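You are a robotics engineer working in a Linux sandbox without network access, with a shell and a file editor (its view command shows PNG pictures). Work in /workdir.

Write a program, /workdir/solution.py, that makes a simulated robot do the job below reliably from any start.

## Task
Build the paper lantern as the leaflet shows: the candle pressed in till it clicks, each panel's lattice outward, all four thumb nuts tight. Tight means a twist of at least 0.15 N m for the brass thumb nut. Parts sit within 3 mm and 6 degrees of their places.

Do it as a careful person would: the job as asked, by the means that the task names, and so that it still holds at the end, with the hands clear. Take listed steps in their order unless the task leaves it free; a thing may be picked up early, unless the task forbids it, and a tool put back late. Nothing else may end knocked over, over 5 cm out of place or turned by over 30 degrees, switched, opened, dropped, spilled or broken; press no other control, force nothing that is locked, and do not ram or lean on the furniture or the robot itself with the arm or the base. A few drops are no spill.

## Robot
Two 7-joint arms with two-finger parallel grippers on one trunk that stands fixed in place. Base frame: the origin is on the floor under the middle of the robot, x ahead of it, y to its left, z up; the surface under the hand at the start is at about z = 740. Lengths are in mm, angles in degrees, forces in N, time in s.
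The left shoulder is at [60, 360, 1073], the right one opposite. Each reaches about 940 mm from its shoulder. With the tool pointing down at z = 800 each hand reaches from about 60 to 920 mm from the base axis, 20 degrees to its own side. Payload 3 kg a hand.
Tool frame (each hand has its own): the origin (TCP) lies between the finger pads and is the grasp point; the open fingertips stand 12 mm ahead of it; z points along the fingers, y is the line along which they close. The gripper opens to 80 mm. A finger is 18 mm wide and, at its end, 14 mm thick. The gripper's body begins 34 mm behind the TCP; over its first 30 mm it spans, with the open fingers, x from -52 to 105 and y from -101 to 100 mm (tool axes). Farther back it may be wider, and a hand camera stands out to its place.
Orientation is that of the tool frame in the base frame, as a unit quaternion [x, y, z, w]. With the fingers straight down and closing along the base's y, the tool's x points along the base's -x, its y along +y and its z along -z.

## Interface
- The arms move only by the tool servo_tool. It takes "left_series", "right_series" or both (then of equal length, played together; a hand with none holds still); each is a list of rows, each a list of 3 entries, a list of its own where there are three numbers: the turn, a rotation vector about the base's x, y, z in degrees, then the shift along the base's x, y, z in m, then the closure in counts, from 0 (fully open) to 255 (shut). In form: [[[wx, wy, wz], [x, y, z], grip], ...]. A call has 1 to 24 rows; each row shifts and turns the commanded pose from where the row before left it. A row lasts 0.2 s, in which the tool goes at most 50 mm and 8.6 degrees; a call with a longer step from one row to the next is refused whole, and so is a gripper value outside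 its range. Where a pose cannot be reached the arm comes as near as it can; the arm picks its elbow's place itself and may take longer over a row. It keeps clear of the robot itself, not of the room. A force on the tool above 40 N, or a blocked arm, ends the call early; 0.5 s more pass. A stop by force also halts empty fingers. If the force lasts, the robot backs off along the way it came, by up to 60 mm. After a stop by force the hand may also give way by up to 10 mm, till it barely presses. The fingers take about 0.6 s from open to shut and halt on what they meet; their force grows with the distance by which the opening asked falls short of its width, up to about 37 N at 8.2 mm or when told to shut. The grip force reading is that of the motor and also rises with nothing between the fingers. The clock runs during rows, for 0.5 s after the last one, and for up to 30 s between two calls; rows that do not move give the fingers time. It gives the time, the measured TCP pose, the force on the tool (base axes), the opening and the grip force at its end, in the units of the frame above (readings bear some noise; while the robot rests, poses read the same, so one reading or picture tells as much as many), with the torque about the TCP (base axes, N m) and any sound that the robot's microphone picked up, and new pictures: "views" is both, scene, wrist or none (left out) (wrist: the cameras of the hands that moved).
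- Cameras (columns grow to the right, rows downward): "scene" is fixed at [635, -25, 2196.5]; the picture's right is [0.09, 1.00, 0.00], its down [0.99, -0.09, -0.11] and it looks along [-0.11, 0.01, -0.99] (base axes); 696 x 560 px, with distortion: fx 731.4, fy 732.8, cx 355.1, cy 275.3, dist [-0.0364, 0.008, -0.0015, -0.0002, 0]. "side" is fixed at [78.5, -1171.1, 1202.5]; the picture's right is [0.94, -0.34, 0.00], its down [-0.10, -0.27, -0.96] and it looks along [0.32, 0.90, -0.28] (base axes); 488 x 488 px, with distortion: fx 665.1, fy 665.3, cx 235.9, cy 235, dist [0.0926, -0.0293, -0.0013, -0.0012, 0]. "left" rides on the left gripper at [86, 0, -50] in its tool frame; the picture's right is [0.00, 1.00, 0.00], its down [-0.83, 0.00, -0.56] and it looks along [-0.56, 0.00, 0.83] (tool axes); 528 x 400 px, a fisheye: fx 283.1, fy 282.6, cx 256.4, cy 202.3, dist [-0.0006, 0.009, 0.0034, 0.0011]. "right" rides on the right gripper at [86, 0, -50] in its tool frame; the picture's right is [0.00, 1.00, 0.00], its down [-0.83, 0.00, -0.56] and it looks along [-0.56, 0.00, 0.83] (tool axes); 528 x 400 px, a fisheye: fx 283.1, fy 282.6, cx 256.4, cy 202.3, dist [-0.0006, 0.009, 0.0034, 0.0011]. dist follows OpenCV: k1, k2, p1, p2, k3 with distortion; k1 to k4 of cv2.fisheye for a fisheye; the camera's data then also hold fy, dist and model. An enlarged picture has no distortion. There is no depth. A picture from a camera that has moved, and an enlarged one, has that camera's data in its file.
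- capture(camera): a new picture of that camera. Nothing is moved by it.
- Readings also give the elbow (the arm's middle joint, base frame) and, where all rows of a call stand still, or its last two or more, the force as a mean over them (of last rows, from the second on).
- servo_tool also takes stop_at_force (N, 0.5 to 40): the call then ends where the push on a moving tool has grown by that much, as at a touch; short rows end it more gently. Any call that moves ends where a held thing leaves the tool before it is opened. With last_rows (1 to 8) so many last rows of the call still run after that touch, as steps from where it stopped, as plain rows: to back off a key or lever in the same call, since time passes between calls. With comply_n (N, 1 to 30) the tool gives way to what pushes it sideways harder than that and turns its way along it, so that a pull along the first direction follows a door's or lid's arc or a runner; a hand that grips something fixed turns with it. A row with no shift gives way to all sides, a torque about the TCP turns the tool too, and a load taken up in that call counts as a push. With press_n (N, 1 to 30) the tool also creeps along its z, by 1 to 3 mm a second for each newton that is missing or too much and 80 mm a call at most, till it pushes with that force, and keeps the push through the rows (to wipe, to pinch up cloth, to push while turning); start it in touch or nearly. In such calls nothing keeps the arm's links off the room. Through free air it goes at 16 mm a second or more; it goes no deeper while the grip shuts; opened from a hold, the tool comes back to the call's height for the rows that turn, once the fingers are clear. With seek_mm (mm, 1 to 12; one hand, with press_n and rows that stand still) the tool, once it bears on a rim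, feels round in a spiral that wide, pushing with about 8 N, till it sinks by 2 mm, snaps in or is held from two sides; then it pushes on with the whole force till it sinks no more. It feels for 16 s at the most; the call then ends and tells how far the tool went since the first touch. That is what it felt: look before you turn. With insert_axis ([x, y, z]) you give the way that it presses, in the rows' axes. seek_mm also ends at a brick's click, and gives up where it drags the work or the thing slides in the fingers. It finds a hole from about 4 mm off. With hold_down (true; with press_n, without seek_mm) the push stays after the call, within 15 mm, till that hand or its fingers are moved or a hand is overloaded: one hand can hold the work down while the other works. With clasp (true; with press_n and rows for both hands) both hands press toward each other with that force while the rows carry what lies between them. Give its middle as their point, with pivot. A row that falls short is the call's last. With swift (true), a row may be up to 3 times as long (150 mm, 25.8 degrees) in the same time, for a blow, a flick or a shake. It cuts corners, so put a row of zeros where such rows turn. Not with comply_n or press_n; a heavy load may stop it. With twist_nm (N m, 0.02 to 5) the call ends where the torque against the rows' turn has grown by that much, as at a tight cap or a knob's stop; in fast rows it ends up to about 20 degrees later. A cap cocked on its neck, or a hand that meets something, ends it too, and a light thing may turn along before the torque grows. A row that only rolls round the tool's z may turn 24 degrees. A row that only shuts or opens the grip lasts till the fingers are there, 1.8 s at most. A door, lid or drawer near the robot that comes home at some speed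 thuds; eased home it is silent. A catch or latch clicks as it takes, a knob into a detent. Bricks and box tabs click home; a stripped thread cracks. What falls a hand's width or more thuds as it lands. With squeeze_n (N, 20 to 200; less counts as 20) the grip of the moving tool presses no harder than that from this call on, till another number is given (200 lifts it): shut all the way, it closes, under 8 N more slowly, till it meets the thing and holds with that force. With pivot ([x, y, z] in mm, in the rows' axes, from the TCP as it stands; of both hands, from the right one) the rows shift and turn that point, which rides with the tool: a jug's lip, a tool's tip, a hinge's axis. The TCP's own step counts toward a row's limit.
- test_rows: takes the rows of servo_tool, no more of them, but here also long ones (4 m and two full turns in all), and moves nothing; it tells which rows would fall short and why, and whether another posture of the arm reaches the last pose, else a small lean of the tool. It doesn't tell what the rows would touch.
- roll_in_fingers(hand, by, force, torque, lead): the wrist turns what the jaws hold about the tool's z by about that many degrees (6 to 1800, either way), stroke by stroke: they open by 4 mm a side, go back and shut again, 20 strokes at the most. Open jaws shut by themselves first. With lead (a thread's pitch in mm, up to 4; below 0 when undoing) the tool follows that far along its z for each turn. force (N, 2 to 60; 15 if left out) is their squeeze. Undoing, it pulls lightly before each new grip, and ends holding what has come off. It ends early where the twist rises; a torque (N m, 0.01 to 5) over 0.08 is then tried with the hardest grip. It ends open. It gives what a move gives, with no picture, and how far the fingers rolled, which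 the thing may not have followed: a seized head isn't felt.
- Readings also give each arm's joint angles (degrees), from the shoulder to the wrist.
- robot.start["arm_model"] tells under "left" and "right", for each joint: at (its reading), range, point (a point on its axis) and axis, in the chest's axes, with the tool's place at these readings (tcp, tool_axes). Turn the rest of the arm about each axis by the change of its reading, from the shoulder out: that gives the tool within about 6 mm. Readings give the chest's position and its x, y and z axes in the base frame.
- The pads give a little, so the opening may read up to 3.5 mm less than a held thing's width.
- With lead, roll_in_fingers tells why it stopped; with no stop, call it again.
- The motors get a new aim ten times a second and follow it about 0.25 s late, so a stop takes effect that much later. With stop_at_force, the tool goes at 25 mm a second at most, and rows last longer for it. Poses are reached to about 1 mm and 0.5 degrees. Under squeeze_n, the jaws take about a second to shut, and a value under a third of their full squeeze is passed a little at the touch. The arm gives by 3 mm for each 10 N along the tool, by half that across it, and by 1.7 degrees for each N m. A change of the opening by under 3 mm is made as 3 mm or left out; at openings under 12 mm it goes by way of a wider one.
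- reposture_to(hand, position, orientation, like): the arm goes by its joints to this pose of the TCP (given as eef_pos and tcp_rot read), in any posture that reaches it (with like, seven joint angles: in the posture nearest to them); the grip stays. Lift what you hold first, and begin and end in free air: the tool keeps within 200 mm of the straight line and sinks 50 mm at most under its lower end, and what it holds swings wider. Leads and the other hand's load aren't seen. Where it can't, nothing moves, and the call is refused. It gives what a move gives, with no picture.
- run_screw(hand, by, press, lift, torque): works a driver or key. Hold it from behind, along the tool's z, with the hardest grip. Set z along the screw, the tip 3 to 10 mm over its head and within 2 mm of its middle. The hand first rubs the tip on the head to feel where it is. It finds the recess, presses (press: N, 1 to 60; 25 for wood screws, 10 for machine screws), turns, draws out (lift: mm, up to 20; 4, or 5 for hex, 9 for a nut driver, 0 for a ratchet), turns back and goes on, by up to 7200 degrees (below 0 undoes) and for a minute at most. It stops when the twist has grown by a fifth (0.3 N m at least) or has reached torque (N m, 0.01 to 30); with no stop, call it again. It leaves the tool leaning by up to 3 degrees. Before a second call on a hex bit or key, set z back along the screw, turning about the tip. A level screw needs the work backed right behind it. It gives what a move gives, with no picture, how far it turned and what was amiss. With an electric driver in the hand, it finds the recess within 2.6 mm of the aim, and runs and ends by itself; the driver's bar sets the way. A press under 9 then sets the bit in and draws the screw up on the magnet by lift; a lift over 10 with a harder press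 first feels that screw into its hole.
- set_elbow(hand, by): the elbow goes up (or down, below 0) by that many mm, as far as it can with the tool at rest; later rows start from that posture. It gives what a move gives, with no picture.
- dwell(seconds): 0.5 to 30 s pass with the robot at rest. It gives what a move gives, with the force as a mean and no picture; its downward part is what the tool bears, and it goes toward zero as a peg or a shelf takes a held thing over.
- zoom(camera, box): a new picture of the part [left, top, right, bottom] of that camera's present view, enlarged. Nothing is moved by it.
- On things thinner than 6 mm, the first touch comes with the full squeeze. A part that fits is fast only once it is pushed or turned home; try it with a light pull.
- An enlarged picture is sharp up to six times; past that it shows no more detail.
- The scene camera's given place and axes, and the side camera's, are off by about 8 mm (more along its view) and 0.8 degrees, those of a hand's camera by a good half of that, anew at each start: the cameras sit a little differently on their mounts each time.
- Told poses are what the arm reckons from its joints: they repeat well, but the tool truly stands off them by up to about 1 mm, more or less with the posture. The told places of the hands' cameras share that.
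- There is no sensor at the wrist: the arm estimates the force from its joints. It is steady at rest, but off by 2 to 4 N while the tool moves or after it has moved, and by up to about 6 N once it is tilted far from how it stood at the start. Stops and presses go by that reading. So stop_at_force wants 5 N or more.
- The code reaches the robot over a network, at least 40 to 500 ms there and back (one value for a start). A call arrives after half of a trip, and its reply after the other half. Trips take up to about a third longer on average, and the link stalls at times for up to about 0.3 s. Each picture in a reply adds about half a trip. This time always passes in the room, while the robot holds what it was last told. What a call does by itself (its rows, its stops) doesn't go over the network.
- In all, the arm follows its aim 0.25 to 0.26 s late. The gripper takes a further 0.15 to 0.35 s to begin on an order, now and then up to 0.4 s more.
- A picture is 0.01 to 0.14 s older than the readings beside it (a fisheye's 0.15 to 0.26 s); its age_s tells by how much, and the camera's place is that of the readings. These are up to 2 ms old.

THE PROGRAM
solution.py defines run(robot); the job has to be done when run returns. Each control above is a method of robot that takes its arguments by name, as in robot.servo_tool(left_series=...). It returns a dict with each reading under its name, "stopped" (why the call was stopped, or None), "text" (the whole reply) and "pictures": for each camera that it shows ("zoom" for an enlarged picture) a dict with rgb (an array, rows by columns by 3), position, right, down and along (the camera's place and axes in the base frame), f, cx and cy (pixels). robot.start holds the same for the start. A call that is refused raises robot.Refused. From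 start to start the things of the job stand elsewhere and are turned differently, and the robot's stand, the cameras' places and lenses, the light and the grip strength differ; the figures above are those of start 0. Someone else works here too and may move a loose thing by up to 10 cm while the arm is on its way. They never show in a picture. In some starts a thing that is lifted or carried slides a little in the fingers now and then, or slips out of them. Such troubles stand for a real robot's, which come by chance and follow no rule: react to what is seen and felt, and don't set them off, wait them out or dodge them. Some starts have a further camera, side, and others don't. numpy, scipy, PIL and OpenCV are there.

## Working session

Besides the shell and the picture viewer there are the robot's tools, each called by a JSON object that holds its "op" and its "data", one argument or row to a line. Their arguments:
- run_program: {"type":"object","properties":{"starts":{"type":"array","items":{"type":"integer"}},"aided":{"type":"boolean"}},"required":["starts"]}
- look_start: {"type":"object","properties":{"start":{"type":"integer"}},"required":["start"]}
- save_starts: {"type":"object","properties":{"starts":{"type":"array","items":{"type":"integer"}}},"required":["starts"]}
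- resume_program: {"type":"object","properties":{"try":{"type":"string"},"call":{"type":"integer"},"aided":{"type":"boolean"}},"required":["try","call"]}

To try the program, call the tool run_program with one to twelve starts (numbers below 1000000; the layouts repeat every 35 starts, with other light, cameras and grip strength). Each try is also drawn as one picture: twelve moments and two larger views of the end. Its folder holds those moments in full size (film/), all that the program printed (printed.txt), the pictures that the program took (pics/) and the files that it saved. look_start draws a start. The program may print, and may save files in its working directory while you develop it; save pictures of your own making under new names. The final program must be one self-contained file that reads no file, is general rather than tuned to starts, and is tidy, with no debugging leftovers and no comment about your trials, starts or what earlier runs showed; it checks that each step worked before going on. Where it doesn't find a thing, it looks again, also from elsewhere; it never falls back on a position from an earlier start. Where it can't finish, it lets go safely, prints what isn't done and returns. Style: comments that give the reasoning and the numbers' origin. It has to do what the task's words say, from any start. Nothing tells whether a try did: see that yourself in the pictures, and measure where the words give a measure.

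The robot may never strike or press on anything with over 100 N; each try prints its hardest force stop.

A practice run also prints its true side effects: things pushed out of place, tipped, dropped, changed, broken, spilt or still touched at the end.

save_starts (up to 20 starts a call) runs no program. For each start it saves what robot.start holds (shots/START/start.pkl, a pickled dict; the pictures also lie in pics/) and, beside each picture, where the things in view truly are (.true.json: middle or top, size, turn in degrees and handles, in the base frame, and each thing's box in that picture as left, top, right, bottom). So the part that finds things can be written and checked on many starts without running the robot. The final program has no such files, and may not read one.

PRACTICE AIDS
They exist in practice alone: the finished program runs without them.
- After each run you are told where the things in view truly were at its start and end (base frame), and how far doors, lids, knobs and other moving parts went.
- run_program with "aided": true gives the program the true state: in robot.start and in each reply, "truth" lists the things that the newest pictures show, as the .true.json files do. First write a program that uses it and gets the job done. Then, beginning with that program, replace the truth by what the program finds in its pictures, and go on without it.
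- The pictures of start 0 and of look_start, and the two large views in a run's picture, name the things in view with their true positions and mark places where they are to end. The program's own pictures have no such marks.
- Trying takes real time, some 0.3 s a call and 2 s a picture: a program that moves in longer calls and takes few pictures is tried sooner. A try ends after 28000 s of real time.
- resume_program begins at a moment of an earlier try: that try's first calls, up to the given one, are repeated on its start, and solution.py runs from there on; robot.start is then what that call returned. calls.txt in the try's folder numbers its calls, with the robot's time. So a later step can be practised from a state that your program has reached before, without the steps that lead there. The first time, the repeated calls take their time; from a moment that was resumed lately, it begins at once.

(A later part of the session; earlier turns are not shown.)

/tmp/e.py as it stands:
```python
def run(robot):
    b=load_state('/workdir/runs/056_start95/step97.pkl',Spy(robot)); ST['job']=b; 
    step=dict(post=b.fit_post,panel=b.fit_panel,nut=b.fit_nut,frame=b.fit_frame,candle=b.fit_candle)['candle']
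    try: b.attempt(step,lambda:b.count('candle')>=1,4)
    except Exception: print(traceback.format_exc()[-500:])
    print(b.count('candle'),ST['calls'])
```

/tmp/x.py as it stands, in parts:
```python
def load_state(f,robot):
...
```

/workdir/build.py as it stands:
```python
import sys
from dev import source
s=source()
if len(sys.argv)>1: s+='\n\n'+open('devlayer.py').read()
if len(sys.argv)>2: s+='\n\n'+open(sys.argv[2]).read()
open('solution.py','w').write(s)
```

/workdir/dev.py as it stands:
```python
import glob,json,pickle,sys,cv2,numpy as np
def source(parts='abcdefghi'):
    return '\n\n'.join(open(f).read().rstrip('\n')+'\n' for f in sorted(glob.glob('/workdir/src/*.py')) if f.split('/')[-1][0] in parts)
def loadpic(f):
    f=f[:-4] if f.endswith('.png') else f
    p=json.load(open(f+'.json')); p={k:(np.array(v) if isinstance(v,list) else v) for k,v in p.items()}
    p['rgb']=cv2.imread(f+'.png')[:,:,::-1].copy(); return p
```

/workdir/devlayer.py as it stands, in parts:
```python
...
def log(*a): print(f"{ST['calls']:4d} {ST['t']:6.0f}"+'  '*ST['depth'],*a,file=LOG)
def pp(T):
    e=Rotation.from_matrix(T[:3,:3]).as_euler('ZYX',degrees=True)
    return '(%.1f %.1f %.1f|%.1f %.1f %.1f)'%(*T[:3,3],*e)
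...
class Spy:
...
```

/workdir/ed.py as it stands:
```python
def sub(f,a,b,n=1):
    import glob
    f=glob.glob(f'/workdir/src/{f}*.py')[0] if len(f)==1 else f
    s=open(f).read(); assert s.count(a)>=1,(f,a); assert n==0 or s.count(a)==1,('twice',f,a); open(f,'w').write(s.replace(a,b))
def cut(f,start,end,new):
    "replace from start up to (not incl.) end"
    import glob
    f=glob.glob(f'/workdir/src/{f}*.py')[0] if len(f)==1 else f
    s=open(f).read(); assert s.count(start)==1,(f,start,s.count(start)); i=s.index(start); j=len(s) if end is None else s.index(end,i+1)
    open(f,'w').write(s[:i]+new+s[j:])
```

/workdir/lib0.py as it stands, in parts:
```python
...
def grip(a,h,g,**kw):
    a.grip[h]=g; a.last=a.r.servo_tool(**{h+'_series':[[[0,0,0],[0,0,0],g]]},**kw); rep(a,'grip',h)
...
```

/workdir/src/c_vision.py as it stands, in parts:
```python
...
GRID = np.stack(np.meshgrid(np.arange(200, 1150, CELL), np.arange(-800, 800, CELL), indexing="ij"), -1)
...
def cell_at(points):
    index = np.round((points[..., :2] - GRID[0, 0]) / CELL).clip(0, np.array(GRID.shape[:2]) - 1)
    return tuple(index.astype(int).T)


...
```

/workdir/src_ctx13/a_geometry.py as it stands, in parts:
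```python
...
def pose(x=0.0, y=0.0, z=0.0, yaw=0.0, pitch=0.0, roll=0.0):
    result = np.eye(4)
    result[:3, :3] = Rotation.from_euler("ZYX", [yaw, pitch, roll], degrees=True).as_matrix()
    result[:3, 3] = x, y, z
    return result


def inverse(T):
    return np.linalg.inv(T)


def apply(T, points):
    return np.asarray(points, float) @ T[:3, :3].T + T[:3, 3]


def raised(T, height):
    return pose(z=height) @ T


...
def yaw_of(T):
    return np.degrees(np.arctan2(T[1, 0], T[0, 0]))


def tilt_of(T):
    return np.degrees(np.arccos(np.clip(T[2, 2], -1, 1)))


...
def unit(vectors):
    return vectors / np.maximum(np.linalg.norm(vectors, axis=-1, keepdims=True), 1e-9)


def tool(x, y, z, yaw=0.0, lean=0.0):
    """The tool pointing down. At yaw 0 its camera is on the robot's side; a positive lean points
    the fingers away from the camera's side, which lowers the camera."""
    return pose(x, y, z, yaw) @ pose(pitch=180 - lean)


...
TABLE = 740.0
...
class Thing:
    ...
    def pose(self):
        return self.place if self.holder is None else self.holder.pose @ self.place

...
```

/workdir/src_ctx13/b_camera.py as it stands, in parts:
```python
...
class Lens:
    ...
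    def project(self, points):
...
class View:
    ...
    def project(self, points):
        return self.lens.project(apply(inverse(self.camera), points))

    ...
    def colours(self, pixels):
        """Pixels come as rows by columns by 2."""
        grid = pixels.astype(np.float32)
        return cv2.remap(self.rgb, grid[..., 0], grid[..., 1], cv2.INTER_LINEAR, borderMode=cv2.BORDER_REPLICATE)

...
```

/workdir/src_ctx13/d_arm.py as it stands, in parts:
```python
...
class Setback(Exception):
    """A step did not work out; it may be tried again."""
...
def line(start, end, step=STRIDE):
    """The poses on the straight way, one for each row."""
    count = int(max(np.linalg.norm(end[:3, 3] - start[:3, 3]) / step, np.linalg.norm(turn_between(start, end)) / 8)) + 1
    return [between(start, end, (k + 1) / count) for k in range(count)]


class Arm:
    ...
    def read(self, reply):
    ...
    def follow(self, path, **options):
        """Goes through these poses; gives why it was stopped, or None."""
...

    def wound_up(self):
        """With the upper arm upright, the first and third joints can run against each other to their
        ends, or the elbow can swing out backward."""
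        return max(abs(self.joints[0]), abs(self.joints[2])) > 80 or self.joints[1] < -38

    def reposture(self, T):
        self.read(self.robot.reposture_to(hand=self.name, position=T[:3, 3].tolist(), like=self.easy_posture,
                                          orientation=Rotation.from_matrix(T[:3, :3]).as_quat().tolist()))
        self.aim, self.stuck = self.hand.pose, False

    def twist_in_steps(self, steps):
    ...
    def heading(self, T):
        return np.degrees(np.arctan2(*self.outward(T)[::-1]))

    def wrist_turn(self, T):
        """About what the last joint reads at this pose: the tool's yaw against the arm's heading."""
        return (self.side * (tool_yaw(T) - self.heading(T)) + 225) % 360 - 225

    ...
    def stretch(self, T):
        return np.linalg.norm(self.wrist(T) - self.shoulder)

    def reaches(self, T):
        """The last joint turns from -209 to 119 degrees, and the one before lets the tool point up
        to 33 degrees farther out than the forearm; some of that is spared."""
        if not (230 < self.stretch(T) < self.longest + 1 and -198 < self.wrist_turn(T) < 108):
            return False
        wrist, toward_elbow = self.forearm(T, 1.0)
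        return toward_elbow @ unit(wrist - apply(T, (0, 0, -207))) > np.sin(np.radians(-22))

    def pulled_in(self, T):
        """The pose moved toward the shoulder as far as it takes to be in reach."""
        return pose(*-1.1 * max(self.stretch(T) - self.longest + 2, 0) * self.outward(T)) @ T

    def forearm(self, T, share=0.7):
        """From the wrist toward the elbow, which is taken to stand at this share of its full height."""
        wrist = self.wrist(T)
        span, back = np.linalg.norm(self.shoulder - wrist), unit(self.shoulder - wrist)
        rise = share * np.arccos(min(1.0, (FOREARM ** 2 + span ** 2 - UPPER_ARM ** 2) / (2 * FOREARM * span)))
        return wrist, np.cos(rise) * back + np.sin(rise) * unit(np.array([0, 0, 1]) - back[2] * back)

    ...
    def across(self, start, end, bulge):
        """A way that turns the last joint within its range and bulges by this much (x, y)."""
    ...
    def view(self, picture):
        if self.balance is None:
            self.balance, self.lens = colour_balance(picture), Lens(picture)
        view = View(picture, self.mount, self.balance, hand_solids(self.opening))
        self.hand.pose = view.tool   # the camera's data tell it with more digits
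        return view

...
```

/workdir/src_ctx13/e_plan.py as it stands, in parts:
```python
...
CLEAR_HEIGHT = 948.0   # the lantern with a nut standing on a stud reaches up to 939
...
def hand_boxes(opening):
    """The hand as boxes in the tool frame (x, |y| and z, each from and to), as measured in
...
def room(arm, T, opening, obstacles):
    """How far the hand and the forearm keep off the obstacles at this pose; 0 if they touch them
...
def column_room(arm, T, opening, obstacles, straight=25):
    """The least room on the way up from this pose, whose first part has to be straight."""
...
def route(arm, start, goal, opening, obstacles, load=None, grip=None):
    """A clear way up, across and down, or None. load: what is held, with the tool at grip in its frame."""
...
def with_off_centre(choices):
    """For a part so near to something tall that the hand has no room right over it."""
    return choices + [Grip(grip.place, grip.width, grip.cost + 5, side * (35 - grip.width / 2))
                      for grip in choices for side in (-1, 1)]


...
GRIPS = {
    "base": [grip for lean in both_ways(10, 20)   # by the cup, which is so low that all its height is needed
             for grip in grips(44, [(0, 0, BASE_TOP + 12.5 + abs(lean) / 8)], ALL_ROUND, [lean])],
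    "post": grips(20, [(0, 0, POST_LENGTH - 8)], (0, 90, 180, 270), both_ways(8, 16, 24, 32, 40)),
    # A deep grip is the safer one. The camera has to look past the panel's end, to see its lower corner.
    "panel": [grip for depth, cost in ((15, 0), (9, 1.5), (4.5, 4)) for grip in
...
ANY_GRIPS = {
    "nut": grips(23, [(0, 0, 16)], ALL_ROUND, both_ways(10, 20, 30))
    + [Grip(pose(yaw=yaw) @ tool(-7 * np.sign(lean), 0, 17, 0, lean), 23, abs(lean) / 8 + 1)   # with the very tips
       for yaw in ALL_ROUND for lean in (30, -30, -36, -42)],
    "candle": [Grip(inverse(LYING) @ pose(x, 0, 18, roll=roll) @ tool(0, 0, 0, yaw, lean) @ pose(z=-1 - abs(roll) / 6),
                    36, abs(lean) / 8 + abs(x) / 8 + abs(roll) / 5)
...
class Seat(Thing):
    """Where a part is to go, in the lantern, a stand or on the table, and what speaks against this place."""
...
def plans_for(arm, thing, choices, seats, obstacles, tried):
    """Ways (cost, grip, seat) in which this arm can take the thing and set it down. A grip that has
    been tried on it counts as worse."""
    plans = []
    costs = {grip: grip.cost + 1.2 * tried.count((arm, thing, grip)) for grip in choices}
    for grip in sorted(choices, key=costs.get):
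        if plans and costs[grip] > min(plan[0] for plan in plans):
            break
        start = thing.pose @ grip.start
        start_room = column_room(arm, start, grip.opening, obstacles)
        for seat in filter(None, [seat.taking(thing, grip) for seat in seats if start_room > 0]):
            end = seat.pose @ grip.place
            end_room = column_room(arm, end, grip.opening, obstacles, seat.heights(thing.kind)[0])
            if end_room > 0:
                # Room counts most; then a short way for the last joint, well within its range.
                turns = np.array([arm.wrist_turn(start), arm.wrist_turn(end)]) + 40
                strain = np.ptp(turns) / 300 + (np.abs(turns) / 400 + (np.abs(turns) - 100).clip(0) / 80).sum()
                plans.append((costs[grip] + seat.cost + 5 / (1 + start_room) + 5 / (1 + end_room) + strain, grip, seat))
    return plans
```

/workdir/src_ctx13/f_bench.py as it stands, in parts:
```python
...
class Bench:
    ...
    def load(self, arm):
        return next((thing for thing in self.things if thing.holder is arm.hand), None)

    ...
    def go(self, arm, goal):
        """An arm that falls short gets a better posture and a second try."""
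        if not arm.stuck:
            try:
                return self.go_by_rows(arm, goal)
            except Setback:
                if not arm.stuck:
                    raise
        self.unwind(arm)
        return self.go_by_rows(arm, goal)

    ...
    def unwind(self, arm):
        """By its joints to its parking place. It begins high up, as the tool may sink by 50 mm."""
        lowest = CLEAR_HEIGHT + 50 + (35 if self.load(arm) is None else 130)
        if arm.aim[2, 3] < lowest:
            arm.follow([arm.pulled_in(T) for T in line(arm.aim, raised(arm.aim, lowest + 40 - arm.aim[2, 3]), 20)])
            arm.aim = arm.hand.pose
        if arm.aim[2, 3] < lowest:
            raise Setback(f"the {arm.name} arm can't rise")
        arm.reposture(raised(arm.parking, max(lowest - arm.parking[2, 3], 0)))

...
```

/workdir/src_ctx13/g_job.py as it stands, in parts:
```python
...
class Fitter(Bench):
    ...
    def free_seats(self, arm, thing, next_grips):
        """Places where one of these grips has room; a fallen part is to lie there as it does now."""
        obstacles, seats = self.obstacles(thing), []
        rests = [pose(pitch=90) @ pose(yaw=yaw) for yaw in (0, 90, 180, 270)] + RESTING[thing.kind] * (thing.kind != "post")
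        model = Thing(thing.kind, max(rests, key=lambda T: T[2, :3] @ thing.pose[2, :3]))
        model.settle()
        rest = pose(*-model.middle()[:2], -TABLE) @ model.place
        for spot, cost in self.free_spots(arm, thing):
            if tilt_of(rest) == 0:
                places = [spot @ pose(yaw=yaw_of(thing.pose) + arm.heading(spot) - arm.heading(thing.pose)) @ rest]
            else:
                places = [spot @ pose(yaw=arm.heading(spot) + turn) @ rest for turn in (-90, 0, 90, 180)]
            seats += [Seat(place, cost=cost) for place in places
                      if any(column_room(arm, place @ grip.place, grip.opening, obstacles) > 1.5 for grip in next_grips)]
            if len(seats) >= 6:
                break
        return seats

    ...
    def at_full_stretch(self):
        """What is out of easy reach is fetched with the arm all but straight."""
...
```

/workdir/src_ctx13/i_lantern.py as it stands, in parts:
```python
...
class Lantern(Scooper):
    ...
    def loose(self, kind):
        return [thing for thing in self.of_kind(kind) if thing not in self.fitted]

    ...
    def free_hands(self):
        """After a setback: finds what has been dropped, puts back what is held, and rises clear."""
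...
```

```bash
cd /workdir && cat go.sh && cat x_resume.py | head -50 && python3 - <<'E'
from ed import *
sub('d','''    def reaches(self, T):
        """The last joint turns from -209 to 119 degrees, and the one before lets the tool point up
        to 33 degrees farther out than the forearm; some of that is spared."""
        if not (230 < self.stretch(T) < self.longest + 1 and -198 < self.wrist_turn(T) < 108):
            return False
        wrist, toward_elbow = self.forearm(T, 1.0)
        return toward_elbow @ unit(wrist - apply(T, (0, 0, -207))) > np.sin(np.radians(-22))
''','''    def wrist_bend(self, T):
        """About what the last joint but one reads: by how much the forearm points farther out than the tool."""
        wrist, toward_elbow = self.forearm(T, 1.0)
        return np.degrees(np.arcsin(toward_elbow @ unit(wrist - apply(T, (0, 0, -207)))))

    def reaches(self, T):
        """The last joint turns from -209 to 119 degrees, the one before down to -33; some of that is spared."""
        return 230 < self.stretch(T) < self.longest + 1 and -198 < self.wrist_turn(T) < 108 and self.wrist_bend(T) > -22
''')
sub('d','''        ends, or the elbow can swing out backward."""
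        return max(abs(self.joints[0]), abs(self.joints[2])) > 80 or self.joints[1] < -38''','''        ends, or the elbow can swing out backward; with the tool along the forearm, the wrist can flip."""
        return max(abs(self.joints[k]) for k in (0, 2, 4)) > 80 or self.joints[1] < -38 or self.joints[5] < 0''')
sub('e','''                # Room counts most; then a short way for the last joint, well within its range.
                turns = np.array([arm.wrist_turn(start), arm.wrist_turn(end)]) + 40
                strain = np.ptp(turns) / 300 + (np.abs(turns) / 400 + (np.abs(turns) - 100).clip(0) / 80).sum()
''','''                # Room counts most; then a short way for the last joint, well within its range. A wrist
                # that is all but straight follows badly.
                turns = np.array([arm.wrist_turn(start), arm.wrist_turn(end)]) + 40
                strain = np.ptp(turns) / 300 + (np.abs(turns) / 400 + (np.abs(turns) - 100).clip(0) / 80).sum()
                strain += sum(max(15 - arm.wrist_bend(T), 0) for T in (start, end)) / 10
''')
sub('g','''            if tilt_of(rest) == 0:
                places = [spot @ pose(yaw=yaw_of(thing.pose) + arm.heading(spot) - arm.heading(thing.pose)) @ rest]
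            else:
                places = [spot @ pose(yaw=arm.heading(spot) + turn) @ rest for turn in (-90, 0, 90, 180)]
            seats += [Seat(place, cost=cost) for place in places
                      if any(column_room(arm, place @ grip.place, grip.opening, obstacles) > 1.5 for grip in next_grips)]
            if len(seats) >= 6:
                break
''','''            yaw = arm.heading(spot) + (yaw_of(thing.pose) - arm.heading(thing.pose) if tilt_of(rest) == 0 else 0)
            places = [spot @ pose(yaw=yaw + turn) @ rest for turn in (-90, 0, 90, 180)]
            seats += [Seat(place, cost=cost) for place in places
                      if any(column_room(arm, place @ grip.place, grip.opening, obstacles) > 1.5 for grip in next_grips)]
            if len(seats) >= (16 if tilt_of(rest) == 0 else 6):
                break
''')
E
python3 - <<'E'
import glob,re
import numpy as np
J=[]
for d in glob.glob('/workdir/runs/05[68]_*')+glob.glob('/workdir/runs/044_*'):
    for l in open(d+'/log.txt'):
        if ' joints ' in l:
            for a in re.findall(r'\[([^\]]*)\]',l):
                j=list(map(int,a.split()))
                if abs(j[4])>60 or j[5]<15: J.append((d[-7:],tuple(j)))
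print(sorted(set(J)))
E
```

```text
#!/bin/bash
# go.sh STATE KIND [N] : resume build that goes on from a saved state till N (4) of KIND are fitted
cat > /tmp/e.py <<X
def run(robot):
    b=load_state('/workdir/runs/$1.pkl',Spy(robot)); ST['job']=b; $4
    step=dict(post=b.fit_post,panel=b.fit_panel,nut=b.fit_nut,frame=b.fit_frame,candle=b.fit_candle)['$2']
    try: b.attempt(step,lambda:b.count('$2')>=${3:-4},4)
    except Exception: print(traceback.format_exc()[-500:])
    print(b.count('$2'),ST['calls'])
X
cat x_resume.py /tmp/e.py > /tmp/x.py; python3 build.py dev /tmp/x.py
def load_state(f,robot):
    D=pickle.load(open(f,'rb')); b=Lantern(robot); T=[]
    for k,p,h,ho,fi in D['things']:
        t=Thing(k,p); t.home=h; T.append(t)
    for t,(k,p,h,ho,fi) in zip(T,D['things']):
        t.holder=None if ho is None else (T[ho] if isinstance(ho,int) else [a.hand for a in b.arms if a.name==ho][0])
        if fi: b.fitted.append(t)
    for t,al in zip(T,D.get('aloft',[])): t.aloft=al
    for t in T:
        if t.holder is None: t.home=t.place
    b.way_made=True; b.things=T; b.base=b.of_kind('base')[0]
    for a,(m,bal,aim,cl,lens) in zip(b.arms,D['arms']):
        a.mount.pose=m; a.balance=bal; a.closure=cl; a.lens=Lens.__new__(Lens); vars(a.lens).update(lens)
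    b.clutter,b.table,b.field,b.work_spot,b.panels_sorted=D['clutter'].astype(float),D['table'],D['field'],D['work'],D['sorted']; b.calibrated=b.surveyed=True
    h=np.zeros(GRID.shape[:2]); np.maximum.at(h,cell_at(b.clutter),b.clutter[:,2]-740); b.raise_clutter(D['heights']>0 if 'heights' in D else ndimage.binary_opening(ndimage.maximum_filter(h,3)>0,np.ones((10,10))))
    return b
def truth(robot,cam,name):
    T=robot.capture(camera=cam)['truth']
    if isinstance(T,dict): T=sum(T.values(),[])
    return [t for t in T if name in t['name']]
[('start75', (11, 12, -12, 129, 3, 10, 0)), ('start86', (34, 17, -42, 133, -22, -9, -145)), ('start88', (24, 12, -27, 131, 22, 8, -16)), ('start98', (43, 32, -62, 109, -116, -21, -41)), ('tart101', (-51, 17, 47, 129, -25, 10, 7))]
```

```bash
cd /workdir && cat > /tmp/e.py <<'X'
def run(robot):
    b=load_state('/workdir/runs/058_start98/step778.pkl',Spy(robot)); ST['job']=b
    a=b.arms[0]; print(pp(a.aim),a.joints)
    f=Arm.follow
    def fo(s,path,**k):
        r=f(s,path,**k); print(len(path),pp(path[-1]),'->',pp(s.hand.pose),s.joints,r); return r
    Arm.follow=fo
    try: b.free_hands()
    except Exception: print(traceback.format_exc()[-300:])
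    print(pp(a.aim),a.joints)
X
cat x_resume.py /tmp/e.py > /tmp/x.py; python3 build.py dev /tmp/x.py
```

```text
(no output)
```

{"op": "resume_program", "data": {
  "try": "058_start98",
  "call": 778
}}

```text
start 98: the program ran to its end; ended at 1669 s after 3 calls; force stops 0; side effects: none; picture: runs/059_start98/film.png
truly, at the start (base frame, mm): lantern base middle [617.0, -43.0, 760.0], turned -14.0 degrees; lantern post middle [757.0, -161.0, 835.0], turned 6.0 degrees; paper panel middle [665.0, 127.0, 812.0], turned -52.0 degrees; lantern post middle [764.0, -220.0, 835.0], turned -84.0 degrees; paper panel middle [700.0, 155.0, 812.0], turned -52.0 degrees; lantern post middle [823.0, -214.0, 835.0], turned 96.0 degrees; paper panel middle [728.0, 177.0, 812.0], turned -52.0 degrees; lantern post middle [817.0, -155.0, 835.0], turned -174.0 degrees; paper panel middle [763.0, 204.0, 812.0], turned -52.0 degrees; lantern top frame middle [751.0, 424.0, 747.0], turned -174.0 degrees; candle middle [659.0, -254.0, 758.0], turned 143.0 degrees; brass thumb nut middle [885.0, -249.0, 748.0], turned -13.0 degrees; brass thumb nut middle [888.0, -67.0, 748.0], turned -129.0 degrees; brass thumb nut middle [523.0, -444.0, 748.0], turned -159.0 degrees; brass thumb nut middle [701.0, -332.0, 748.0], turned -165.0 degrees
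truly, at the end (base frame, mm): lantern base middle [489.0, 18.0, 760.0], turned -39.0 degrees; lantern post middle [498.0, -67.0, 837.0], turned 51.0 degrees; paper panel middle [452.0, -30.0, 834.0], turned -39.0 degrees; lantern post middle [405.0, 9.0, 837.0], turned -43.0 degrees; paper panel middle [536.0, -21.0, 834.0], turned 51.0 degrees; lantern post middle [574.0, 26.0, 837.0], turned 136.0 degrees; paper panel middle [527.0, 64.0, 834.0], turned 141.0 degrees; lantern post middle [481.0, 102.0, 837.0], turned -133.0 degrees; paper panel middle [443.0, 56.0, 834.0], turned -129.0 degrees; lantern top frame middle [489.0, 18.0, 907.0], turned 141.0 degrees; candle middle [489.0, 18.0, 800.0], turned -124.0 degrees; brass thumb nut middle [574.0, 26.0, 922.0], turned 16.0 degrees; brass thumb nut middle [693.0, -419.0, 748.0], turned -153.0 degrees; brass thumb nut middle [481.0, 102.0, 922.0], turned -97.0 degrees; brass thumb nut middle [405.0, 9.0, 922.0], turned 73.0 degrees; post stand middle [790.0, -188.0, 754.0], turned -84.0 degrees
(688.2 -417.1 983.0|-18.2 -42.1 180.0) [42.6, 32.2, -62.1, 109.2, -115.8, -20.8, -41.1]
27 (400.0 -560.0 1120.0|180.0 0.0 180.0) -> (636.9 -440.8 1008.3|-46.0 -37.2 -178.0) [49.6, 36.0, -64.5, 100.2, -164.4, -32.4, 33.4] None
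4 (636.9 -440.8 1073.0|-46.0 -37.2 -178.0) -> (637.2 -440.9 1009.4|-45.9 -37.2 -178.1) [49.6, 36.1, -64.5, 99.9, -164.4, -32.7, 33.3] None
line 1270, in park
    self.go(arm, arm.parking)
    ~~~~~~~^^^^^^^^^^^^^^^^^^
  File "solution.py", line 1245, in go
    self.unwind(arm)
    ~~~~~~~~~~~^^^^^
  File "solution.py", line 1266, in unwind
    raise Setback(f"the {arm.name} arm can't rise")
<run_path>.Setback: the right arm can't rise

(637.2 -440.9 1009.4|-45.9 -37.2 -178.1) [49.6, 36.1, -64.5, 99.9, -164.4, -32.7, 33.3]
```

```bash
cd /workdir && python3 - <<'E'
from ed import *
sub('d','''    def wound_up(self):
        """With the upper arm upright, the first and third joints can run against each other to their
        ends, or the elbow can swing out backward; with the tool along the forearm, the wrist can flip."""
        return max(abs(self.joints[k]) for k in (0, 2, 4)) > 80 or self.joints[1] < -38 or self.joints[5] < 0''',
'''    def flipped(self):
        """With the tool along the forearm the wrist can turn over; rows then run it into its ends."""
        return abs(self.joints[4]) > 100

    def wound_up(self):
        """With the upper arm upright, the first and third joints can run against each other to their
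        ends, or the elbow can swing out backward."""
        return max(abs(self.joints[0]), abs(self.joints[2])) > 80 or self.joints[1] < -38 or self.flipped()''')
sub('f','''        if not arm.stuck:
            try:''','''        if not (arm.stuck or arm.flipped()):
            try:''')
sub('f','''        """By its joints to its parking place. It begins high up, as the tool may sink by 50 mm."""
        lowest = CLEAR_HEIGHT + 50 + (35 if self.load(arm) is None else 130)
        if arm.aim[2, 3] < lowest:
            arm.follow([arm.pulled_in(T) for T in line(arm.aim, raised(arm.aim, lowest + 40 - arm.aim[2, 3]), 20)])
            arm.aim = arm.hand.pose
        if arm.aim[2, 3] < lowest:
            raise Setback(f"the {arm.name} arm can't rise")
''','''        """By its joints to its parking place. It begins high up, as the tool may sink by 50 mm and
        stray by 200."""
        hang = 50 + (35 if self.load(arm) is None else 130)
        lowest = CLEAR_HEIGHT + hang
        if arm.aim[2, 3] < lowest:
            arm.follow([arm.pulled_in(T) for T in line(arm.aim, raised(arm.aim, lowest + 40 - arm.aim[2, 3]), 20)])
            arm.aim = arm.hand.pose
        obstacles = self.obstacles(arm.hand)
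        near = cdist(obstacles[:, :2], np.linspace(arm.aim[:2, 3], arm.parking[:2, 3], 10)).min(1) < 310
        if arm.aim[2, 3] < min(obstacles[near, 2].max(initial=TABLE) + hang, lowest):
            raise Setback(f"the {arm.name} arm can't rise")
''')
E
./go.sh 058_start98/step778 nut 4; sed -n 268,305p src/g_job.py
```

```text
            seen = apply(thing.place, [(x, y, z) for x in (-60, 60) for y in (-12, 12) for z in (0, 40, 80)])
            seen = seen[seen[:, 0] > seen[:, 0].mean()]   # the camera's end of it
        else:
            over = tool(*over[:2, 3], CLEAR_HEIGHT + 60, tool_yaw(over), -20)
            seen = apply(inverse(arm.hand.pose), thing.corners())

        def merit(T):
            clear = arm.reaches(T) and min(room(arm, T, arm.opening, obstacles),
                                           load_room(thing, T @ thing.place, obstacles)) > 15
            return self.backdrop(T, seen, self.table, self.others(thing)) + 2 * clear - (distance(T, over) + distance(T, arm.aim)) / 4000

        self.go(arm, max((pose(x, y) @ over for x in range(-180, 181, 60) for y in range(-180, 181, 60)), key=merit))
        if not self.gauge_load(arm, thing):
            raise Setback(f"the {thing.kind} is not seen in the fingers")

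    def lower(self, arm, thing, seat, nudge, again):
        """One go at setting the held part into its seat; tells whether it is in."""
        kind, heights = thing.kind, seat.heights(thing.kind)
        if kind == "panel" or (again and (seat.pose @ inverse(thing.place) @ MOUNT)[2, 2] > -0.35):
            self.show_to_camera(arm, thing, seat)
        target = seat.pose @ inverse(thing.place)
        self.go(arm, raised(target, heights[0]))
        for height in heights:
            if height != heights[0] and arm.sink_to(raised(target, height), 6) > 3:
                break
            if seat.holder is not None:
                held, there = self.line_up(arm, thing, seat)
                if not (held and there):
                    arm.travel(line(arm.aim, raised(arm.aim, heights[0] - height), 8))
                    if not there:
                        self.find_again(arm, seat.holder)
                    elif kind != "panel" and not self.gauge_load(arm, thing):
                        raise Setback(f"the {kind} is not seen in the fingers")
                    return False
            target = self.aimed(seat) @ pose(*nudge) @ inverse(thing.place)
            arm.steer_to(raised(target, height), thing.place[:3, 3], 0.35 if seat.holder and height == heights[-1] else 1.2)
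        else:
            if self.push_home(arm, thing, seat, target) and arm.reply["stopped"] and self.holds(arm):
```

{"op": "resume_program", "data": {
  "try": "058_start98",
  "call": 778
}}

```text
start 98: the program ran to its end; ended at 1895 s after 63 calls; force stops 0; side effects: none; picture: runs/060_start98/film.png
truly, at the start (base frame, mm): lantern base middle [617.0, -43.0, 760.0], turned -14.0 degrees; lantern post middle [757.0, -161.0, 835.0], turned 6.0 degrees; paper panel middle [665.0, 127.0, 812.0], turned -52.0 degrees; lantern post middle [764.0, -220.0, 835.0], turned -84.0 degrees; paper panel middle [700.0, 155.0, 812.0], turned -52.0 degrees; lantern post middle [823.0, -214.0, 835.0], turned 96.0 degrees; paper panel middle [728.0, 177.0, 812.0], turned -52.0 degrees; lantern post middle [817.0, -155.0, 835.0], turned -174.0 degrees; paper panel middle [763.0, 204.0, 812.0], turned -52.0 degrees; lantern top frame middle [751.0, 424.0, 747.0], turned -174.0 degrees; candle middle [659.0, -254.0, 758.0], turned 143.0 degrees; brass thumb nut middle [885.0, -249.0, 748.0], turned -13.0 degrees; brass thumb nut middle [888.0, -67.0, 748.0], turned -129.0 degrees; brass thumb nut middle [523.0, -444.0, 748.0], turned -159.0 degrees; brass thumb nut middle [701.0, -332.0, 748.0], turned -165.0 degrees
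truly, at the end (base frame, mm): lantern base middle [489.0, 17.0, 760.0], turned -39.0 degrees; lantern post middle [498.0, -66.0, 837.0], turned 47.0 degrees; paper panel middle [451.0, -29.0, 834.0], turned -38.0 degrees; lantern post middle [405.0, 9.0, 837.0], turned -43.0 degrees; paper panel middle [536.0, -20.0, 835.0], turned 51.0 degrees; lantern post middle [574.0, 26.0, 837.0], turned 136.0 degrees; paper panel middle [527.0, 64.0, 834.0], turned 141.0 degrees; lantern post middle [481.0, 102.0, 837.0], turned -133.0 degrees; paper panel middle [443.0, 56.0, 834.0], turned -129.0 degrees; lantern top frame middle [489.0, 17.0, 907.0], turned 141.0 degrees; candle middle [489.0, 17.0, 800.0], turned -125.0 degrees; brass thumb nut middle [574.0, 26.0, 922.0], turned 17.0 degrees; brass thumb nut middle [498.0, -66.0, 922.0], turned 176.0 degrees; brass thumb nut middle [481.0, 102.0, 922.0], turned -97.0 degrees; brass thumb nut middle [405.0, 9.0, 922.0], turned 73.0 degrees; post stand middle [790.0, -188.0, 754.0], turned -84.0 degrees
Setback: it found no way there; nothing moved
4 62
```

```bash
cd /workdir; head -12 runs/060_start98/log.txt | cut -c1-220; sed -n '776,790p' runs/060_start98/calls.txt; n=$(grep -n "fell short" runs/058_start106/log.txt | head -1 | cut -d: -f1); sed -n "$((n+1)),$((n+22))p" runs/058_start106/log.txt | cut -c1-200; sed -n 112,122p runs/058_start106/calls.txt
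```

```text
   2   1671 reposture right (400.0 -560.0 1120.0|180.0 0.0 180.0) => None
   2   1671 joints [ 11 -37 -35 140 -21  72 -12] [-20 -30  -9 140  -6  69 -26]
   2   1671 > fit_nut 
   3   1671   plan     => right nut(695.0 -420.0 740.0|-33.1 0.0 0.0) grip(0.0 0.0 18.5|-75.0 0.0 180.0)c0.1 seat(495.1 -66.7 914.0|-40.8 0.0 0.0)
   6   1678   fit 1 nut:1.00 | nut(-2.0 0.5 -0.3|4.6 0.0 0.0) 
   7   1678   plan     => right nut(693.6 -418.5 740.0|-28.4 0.0 0.0) grip(0.0 0.0 18.5|-75.0 0.0 180.0)c0.1 seat(495.1 -66.7 914.0|-40.8 0.0 0.0)
   8   1681   > grasp  right nut(693.6 -418.5 740.0|-28.4 0.0 0.0) grip(0.0 0.0 18.5|-75.0 0.0 180.0)c0.1
   9   1683     steer 1 miss [-0.22 -0.32  0.11] lag [-0.82  0.08 -0.58] q7 -99.3 -82 stretch 554
  11   1686     shut 22.6 39.0
  11   1686   grasp => [0. 0. 1.]
  13   1688   fit 1 nut:1.00 | nut(-0.3 0.2 -1.5|-0.0 0.0 -0.0) 
  13   1688   gauge_load  right nut(694.2 -418.1 763.0|-28.9 0.0 -0.4) => 1.00
776 1661.0 s servo_tool
777 1662.8 s servo_tool
778 1665.8 s servo_tool
779 1667.5 s servo_tool
780 1671.1 s reposture_to
781 1673.0 s test_rows
782 1673.8 s servo_tool
783 1677.8 s servo_tool
784 1677.9 s zoom
785 1680.1 s test_rows
786 1680.9 s servo_tool
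787 1682.7 s servo_tool
788 1684.9 s servo_tool
789 1686.5 s servo_tool
790 1688.1 s servo_tool
 113    238     > lower  right candle(446.3 49.0 947.9|66.5 0.2 0.3) seat(446.3 49.9 772.5|66.2 0.0 0.0) 0 0 True
 114    241 > put  right candle(446.3 48.7 1132.5|66.6 0.3 0.4) seat(644.5 -276.2 758.0|-35.0 90.0 0.0)
 114    241   > lower  right candle(446.3 48.7 1132.5|66.6 0.3 0.4) seat(644.5 -276.2 758.0|-35.0 90.0 0.0) 0 0 False
 114    241 > put  right candle(446.3 48.7 1132.5|66.6 0.3 0.4) seat(644.5 -276.2 758.0|-35.0 90.0 0.0)
 114    241   > lower  right candle(446.3 48.7 1132.5|66.6 0.3 0.4) seat(644.5 -276.2 758.0|-35.0 90.0 0.0) 0 0 False
 115    247     reposture right (400.0 -560.0 1128.0|180.0 0.0 180.0) => None
 117    252     steer 1 miss [-0.48  0.42 -0.37] lag [-1.27  0.38  0.33] q7 23.9 41 stretch 672
 118    255     touch stopped in row 11   F [-2.8, 0.0, 2.1] T [-0.09, -0.35, -0.22] o 36.0
 118    255     sink_to right (673.7 -296.6 753.1|145.2 -45.9 180.0) 6 => 5.84
 118    255   lower => True
 118    255 > release  right candle(644.6 -276.3 758.8|-86.5 89.9 -52.1) seat(644.5 -276.2 758.0|-35.0 90.0 0.0)
 121    260 joints [ -1  44  -3  66  25 109  30] [-32 -29   1 140   1  69 -31]
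 121    260 > fit_candle 
 121    260   > look_over  right candle(644.5 -276.2 758.0|-35.0 90.0 0.0)  
 123    263     fit 1 candle:0.97 | candle(0.6 2.2 1.3|0.0 0.0 -0.4) 
 123    263     wick_turn  candle(646.8 -275.2 758.0|-34.6 90.0 0.0)  => 0
 123    263   look_over => 0
 124    263   plan     => right candle(646.8 -275.2 758.0|-34.6 90.0 0.0) grip(-1.0 0.0 35.0|180.0 50.0 180.0)c0.6 seat(446.3 49.9 772.5|66.2 0.0 0.0)
 127    269   fit 1 candle:0.99 | candle(0.1 0.1 -0.4|-0.0 0.0 0.0) 
 127    269   > grasp  right candle(646.6 -274.9 758.0|-34.6 90.0 0.0) grip(-1.0 0.0 35.0|180.0 50.0 180.0)c0.6
 129    272     steer 2 miss [ 0.51 -0.28  0.14] lag [ 0.37 -0.36  0.48] q7 23.6 41 stretch 657
 131    275     shut 35.5 25.6
112 235.0 s servo_tool
113 237.9 s servo_tool
114 240.7 s servo_tool
115 246.9 s reposture_to
116 250.9 s servo_tool
117 251.8 s servo_tool
118 254.6 s servo_tool
119 255.6 s servo_tool
120 257.3 s servo_tool
121 260.3 s servo_tool
122 263.0 s servo_tool
```

```bash
cd /workdir && python3 - <<'E'
from ed import *
sub('d','''        self.read(self.robot.reposture_to(hand=self.name, position=T[:3, 3].tolist(), like=self.easy_posture,
                                          orientation=Rotation.from_matrix(T[:3, :3]).as_quat().tolist()))
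        self.aim, self.stuck = self.hand.pose, False
''','''        """The robot may not find a way at its first go; nothing has moved then."""
        for _ in range(6):
            with suppress(self.robot.Refused):
                self.read(self.robot.reposture_to(hand=self.name, position=T[:3, 3].tolist(), like=self.easy_posture,
                                                  orientation=Rotation.from_matrix(T[:3, :3]).as_quat().tolist()))
                self.aim, self.stuck = self.hand.pose, False
                return
        raise Setback(f"the {self.name} arm finds no way to a better posture")
''')
E
python3 build.py dev >/dev/null; cat > /tmp/d2.py <<'E'
import sys; sys.path.insert(0,'/workdir')
from sv import *
b=load_state('runs/058_start108/step602.pkl')
nut=b.loose('nut')[0]; arm=b.arms[0]
obs=b.obstacles(nut)
H=b.heights; i,j=cell_at(nut.pose[:3,3])
for r in range(i-26,i+8,3): print(int(GRID[r,j,0]),[int(GRID[r,c,1]) for c in range(j-4,j+40) if H[r,c]>0][:1],H[r,j+20])
with b.at_full_stretch():
    for name,rolls,asides,step in (('fine',[0],[0],5),('aside',[0],[0,-8,8,-16,16,-23.5,23.5],5),('roll',[-14,-7,7,14],[0],5)):
        R=[]
        for yaw in range(0,360,step):
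            for lean,x,z in [(l,0,16) for l in (-30,-25,-20,20,25,30)]+[(l,-7*np.sign(l),17) for l in (25,30,35,-25,-30,-36,-42)]:
                for roll in rolls:
                    for a in asides:
                        T=nut.pose@pose(yaw=yaw)@tool(x,0,z+abs(roll)/3,0,lean)@pose(roll=roll)@pose(y=a); o=37+2*abs(a)-4*(a!=0)
                        if arm.reaches(T): R.append((round(float(column_room(arm,T,o,obs)),1),round(arm.stretch(T)),round(arm.wrist_turn(T)),lean,int(x),roll,a))
        print(name,sorted(R)[::-1][:6])
    seats=b.free_seats(arm,nut,GRIPS['nut'])
    for c,g,s in sorted(plans_for(arm,nut,with_off_centre(ANY_GRIPS['nut']),seats,obs,[]),key=lambda p:p[0])[:3]:
        start,end=nut.pose@g.start,s.pose@g.place
        print(c,pp(start),bool(route(arm,arm.aim,arm.pulled_in(raised(start,70)),g.opening,b.obstacles())),bool(route(arm,raised(start,25),raised(end,25),g.width,obs,nut,g.place)))
        print([round(float(room(arm,arm.pulled_in(raised(start,h)),g.opening,obs)),1) for h in range(0,240,20)])
E
time python3 /tmp/d2.py
```

```text
790 [] 0.0
805 [] 0.0
820 [] 0.0
835 [-195] 49.39516129032215
850 [-195] 75.64516129032215
865 [-195] 101.89516129032215
880 [-195] 128.14516129032216
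895 [-200] 154.39516129032216
910 [-200] 180.64516129032216
925 [-200] 206.89516129032216
940 [-205] 233.14516129032216
955 [-205] 259.39516129032216
fine [(0.0, 717, 34, 30, -7, 0, 0), (0.0, 717, 24, 30, 0, 0, 0), (0.0, 717, -21, 25, -7, 0, 0), (0.0, 717, -146, -30, 7, 0, 0), (0.0, 717, -156, -30, 0, 0, 0), (0.0, 716, 39, 35, -7, 0, 0)]
aside [(4.4, 716, -50, 30, -7, 0, 23.5), (0.7, 717, -45, 30, -7, 0, 16), (0.7, 711, -45, 30, -7, 0, 23.5), (0.0, 717, 43, 25, -7, 0, -23.5), (0.0, 717, 39, 30, -7, 0, -8), (0.0, 717, 38, 30, 0, 0, -16)]
roll [(4.1, 715, -54, 30, -7, 14, 0), (3.4, 711, -49, 30, -7, 14, 0), (2.5, 708, -44, 30, -7, 14, 0), (2.4, 715, -43, 30, -7, 7, 0), (1.7, 715, -50, 25, -7, 14, 0), (0.1, 712, -45, 25, -7, 14, 0)]
14.612350758117453 (896.4 -235.2 757.0|-180.00 30.00 -126.47) False True
[0.7, 0.7, 0.7, 0.7, 7.2, 11.8, 17.4, 18.0, 25.0, 33.2, 41.7, 48.2]
14.64917443459241 (896.4 -235.2 757.0|-180.00 30.00 -126.47) False True
[0.7, 0.7, 0.7, 0.7, 7.2, 11.8, 17.4, 18.0, 25.0, 33.2, 41.7, 48.2]
14.775662682811332 (896.4 -235.2 757.0|-180.00 30.00 -126.47) False True
[0.7, 0.7, 0.7, 0.7, 7.2, 11.8, 17.4, 18.0, 25.0, 33.2, 41.7, 48.2]
real	0m9.269s
user	0m8.:00s
sys	0m0.127s
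```

```bash
cd /workdir && ls -d runs/*_start3 runs/*_start38 runs/*_start73 2>/dev/null; grep -h "plan  .*nut(9[12]" runs/*/log.txt | cut -c1-150 | head; cat > /tmp/d3.py <<'E'
import sys; sys.path.insert(0,'/workdir')
from sv import *
b=load_state('runs/058_start108/step602.pkl'); a=b.arms[0]
out=[]
for n in ('004','006','008'):
    v=a.view(loadpic(f'runs/058_start108/pics/{n}_right.png'))
    # top view of plane z=table and of the modelled board plane
    xs,ys=np.meshgrid(np.arange(1050,780,-.75),np.arange(-100,-300,-.75),indexing='ij')
    for slope in (0,1.732):
        P=np.stack([xs,ys,740+slope*(xs-835).clip(0)],-1)
        im=v.colours(v.project(P)).clip(0,255).astype(np.uint8)[:,:,::-1].copy()
        for x in (850,900,950,1000): cv2.line(im,(0,int((1050-x)/.75)),(8,int((1050-x)/.75)),(0,0,255))
        cv2.line(im,(int(100/.75),0),(int(100/.75),12),(0,0,255)); cv2.line(im,(int(100/.75),345),(int(100/.75),360),(0,0,255))
        out.append(im)
cv2.imwrite('/tmp/c.png',np.hstack(out))
E
python3 /tmp/d3.py
```

```text
runs/025_start3
runs/027_start3
runs/029_start3
runs/034_start38
runs/035_start38
 576   1614     plan     => right nut(921.0 -164.3 740.0|-9.1 0.0 0.0) grip(-6.8 -1.8 17.0|15.0 -42.0 180.0)c6.2 seat(695.0 -365.0 740.0|-22.3 0.0 0.0
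 618   1705     plan     => right nut(921.6 -164.3 740.0|-9.6 0.0 0.0) grip(-6.8 -1.8 17.0|15.0 -42.0 180.0)c6.2 seat(695.0 -365.0 740.0|-22.9 0.0 0.0
 634   1509     plan     => right nut(920.1 -162.4 740.0|8.5 0.0 0.0) grip(-7.0 0.0 17.0|-0.0 -42.0 180.0)c6.2 seat(695.0 -410.0 740.0|-9.0 0.0 0.0)
 639   1518     plan     => right nut(920.8 -164.1 740.0|2.9 0.0 0.0) grip(-7.0 0.0 17.0|-0.0 -42.0 180.0)c6.2 seat(695.0 -415.0 740.0|-14.9 0.0 0.0)
 620   1430     plan     => right nut(920.7 -251.8 740.0|-6.5 0.0 0.0) grip(-6.1 -3.5 17.0|-150.0 30.0 180.0)c4.8 seat(695.0 -380.0 740.0|-15.4 0.0 0.
 624   1438     plan     => right nut(920.8 -252.2 740.0|-13.8 0.0 0.0) grip(-6.1 -3.5 17.0|-150.0 30.0 180.0)c4.8 seat(695.0 -380.0 740.0|-22.7 0.0 0
```

View /tmp/c.png

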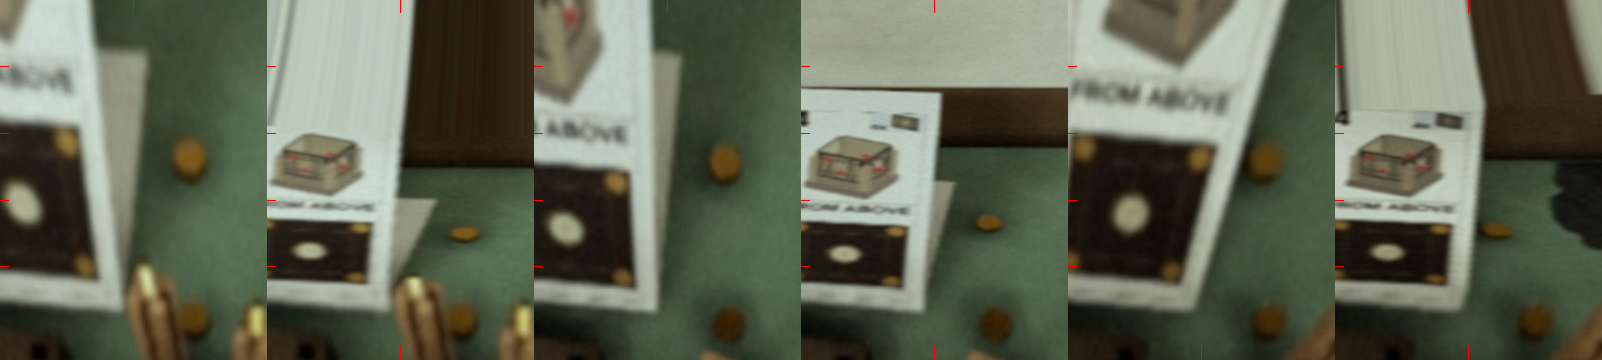

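```bash
cd /workdir && cat > /tmp/d2.py <<'E'
import sys; sys.path.insert(0,'/workdir')
from sv import *
b=load_state('runs/058_start108/step602.pkl')
nut=b.loose('nut')[0]; arm=b.arms[0]
obs=b.obstacles(nut)
with b.at_full_stretch():
    seats=b.free_seats(arm,nut,GRIPS['nut'])
    c,g,s=sorted(plans_for(arm,nut,with_off_centre(ANY_GRIPS['nut']),seats,obs,[]),key=lambda p:p[0])[0]
    goal=arm.pulled_in(raised(nut.pose@g.start,70)); start=arm.aim; print(pp(start))
    up,over=(raised(T,max(983-T[2,3],0)) for T in (start,goal))
    print([round(float(room(arm,arm.pulled_in(T),80,b.obstacles())),1) for T in arm.across(up,over,np.zeros(2))+line(over,goal)])
    R=[]
    for yaw in np.arange(-160,-100,2.5):
        for lean in (26,28,30,32):
            for x in (0,-4,-7):
                for a in (0,12,23.5,26):
                    T=nut.pose@pose(yaw=yaw)@tool(x,0,17,0,lean)@pose(y=a); o=37 if a==0 else 80
                    if arm.reaches(T): R.append((round(float(column_room(arm,T,o,obs)),1),round(arm.stretch(T)),round(arm.wrist_turn(T)),lean,int(x),a))
    print(sorted(R)[::-1][:12])
    # what limits
    T=nut.pose@g.start; L=apply(inverse(T),obs); L[:,1]=abs(L[:,1]); B=hand_boxes(80)
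    for bx in B:
        d=np.linalg.norm(np.maximum(bx[0::2]-L,L-bx[1::2]).clip(0),axis=1); print(bx,round(d.min(),1),obs[d.argmin()],L[d.argmin()].round())
E
python3 /tmp/d2.py
```

```text
(436.9 135.2 1000.2|-180.00 0.00 -114.33)
[521.9, 499.6, 478.2, 457.5, 436.8, 414.2, 390.0, 209.0, 183.6, 155.0, 125.7, 99.4, 78.7, 62.0, 43.1, 37.1, 48.9, 40.6, 26.7, 18.4, 12.9, 0.0]
[]
[-9.5  9.5 40.  55.  -5.  10.5] 7.2 [ 860. -185.  750.] [-13.  59.  15.]
[-6.  6. 40. 55. 10. 12.] 8.6 [ 860. -185.  750.] [-13.  59.  15.]
[-11.  11.  40.  59. -10.  -5.] 12.1 [ 860. -185.  770.] [-23.  59.  -2.]
[-12.  12.  40.  68. -34. -10.] 5.7 [ 845. -185.  770.] [-15.  71.  -6.]
[ -21.   21.    0.  105. -110.  -33.] 10.2 [ 845. -185.  790.] [-25.  71. -24.]
[ -30.   30.    0.  105. -110.  -43.] 5.4 [ 845. -185.  810.] [-35.  71. -41.]
[  70.   99.    0.   17. -110.  -47.] 75.5 [ 737.74 -299.75  768.  ] [121.  89. -83.]
[  28.  113.    0.   17. -110.  -67.] 70.9 [ 730.4  -320.49  768.  ] [139.  83. -93.]
[ -57.  -28.    0.   34. -110.  -41.] 0.7 [ 890. -200.  830.] [-58.  26. -51.]
[ -68.   68.    0.   68. -270. -106.] 20.0 [ 890. -200.  890.] [ -88.   26. -103.]
```

```bash
cd /workdir && cat > /tmp/d2.py <<'E'
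import sys; sys.path.insert(0,'/workdir')
from sv import *
b=load_state('runs/058_start108/step602.pkl')
nut=b.loose('nut')[0]; arm=b.arms[0]
obs=b.obstacles(nut)
def col(T,o): return min(room(arm,arm.pulled_in(raised(T,h)),o,obs) for h in range(0,140,10))
with b.at_full_stretch():
    R=[]
    for yaw in np.arange(30,90,3):
        for lean in (24,27,30,32,34):
            for x in (0,-4,-7):
                for a in (0,12,18,23.5,26):
                  for o in {80,min(80,37+2*a)}:
                    T=nut.pose@pose(yaw=yaw)@tool(x,0,17,0,lean)@pose(y=a)
                    if arm.reaches(T) and room(arm,T,o,obs)>0: R.append((round(float(col(T,o)),1),round(arm.stretch(T)),round(arm.wrist_turn(T)),lean,int(x),a,o))
    for r in sorted(R)[::-1][:14]: print(r)
E
python3 /tmp/d2.py; grep -h "stretch 71[0-9]" runs/05[68]*/log.txt runs/044*/log.txt | awk '{print $3,$4,$NF}' | sort | uniq -c | sort -k4 | tail -12
```

```text
(5.8, 716, -54, 32, -7, 26, 80)
(3.6, 715, -51, 32, -7, 23.5, 80)
(3.6, 713, -51, 32, -7, 26, 80)
(3.2, 717, -46, 32, -7, 12, 80)
(3.2, 717, -46, 32, -7, 12, 61)
(3.1, 717, -54, 32, -4, 26, 80)
(2.4, 717, -43, 30, -7, 12, 80)
(2.4, 717, -43, 30, -7, 12, 61)
(2.3, 714, -43, 32, -7, 12, 80)
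(2.3, 714, -43, 32, -7, 12, 61)
(1.9, 716, -48, 32, -7, 18, 80)
(1.9, 716, -48, 32, -7, 18, 73)
(1.9, 712, -48, 32, -7, 23.5, 80)
(1.9, 710, -48, 32, -7, 26, 80)
      1 steer 3 710
      1 steer 1 717
```

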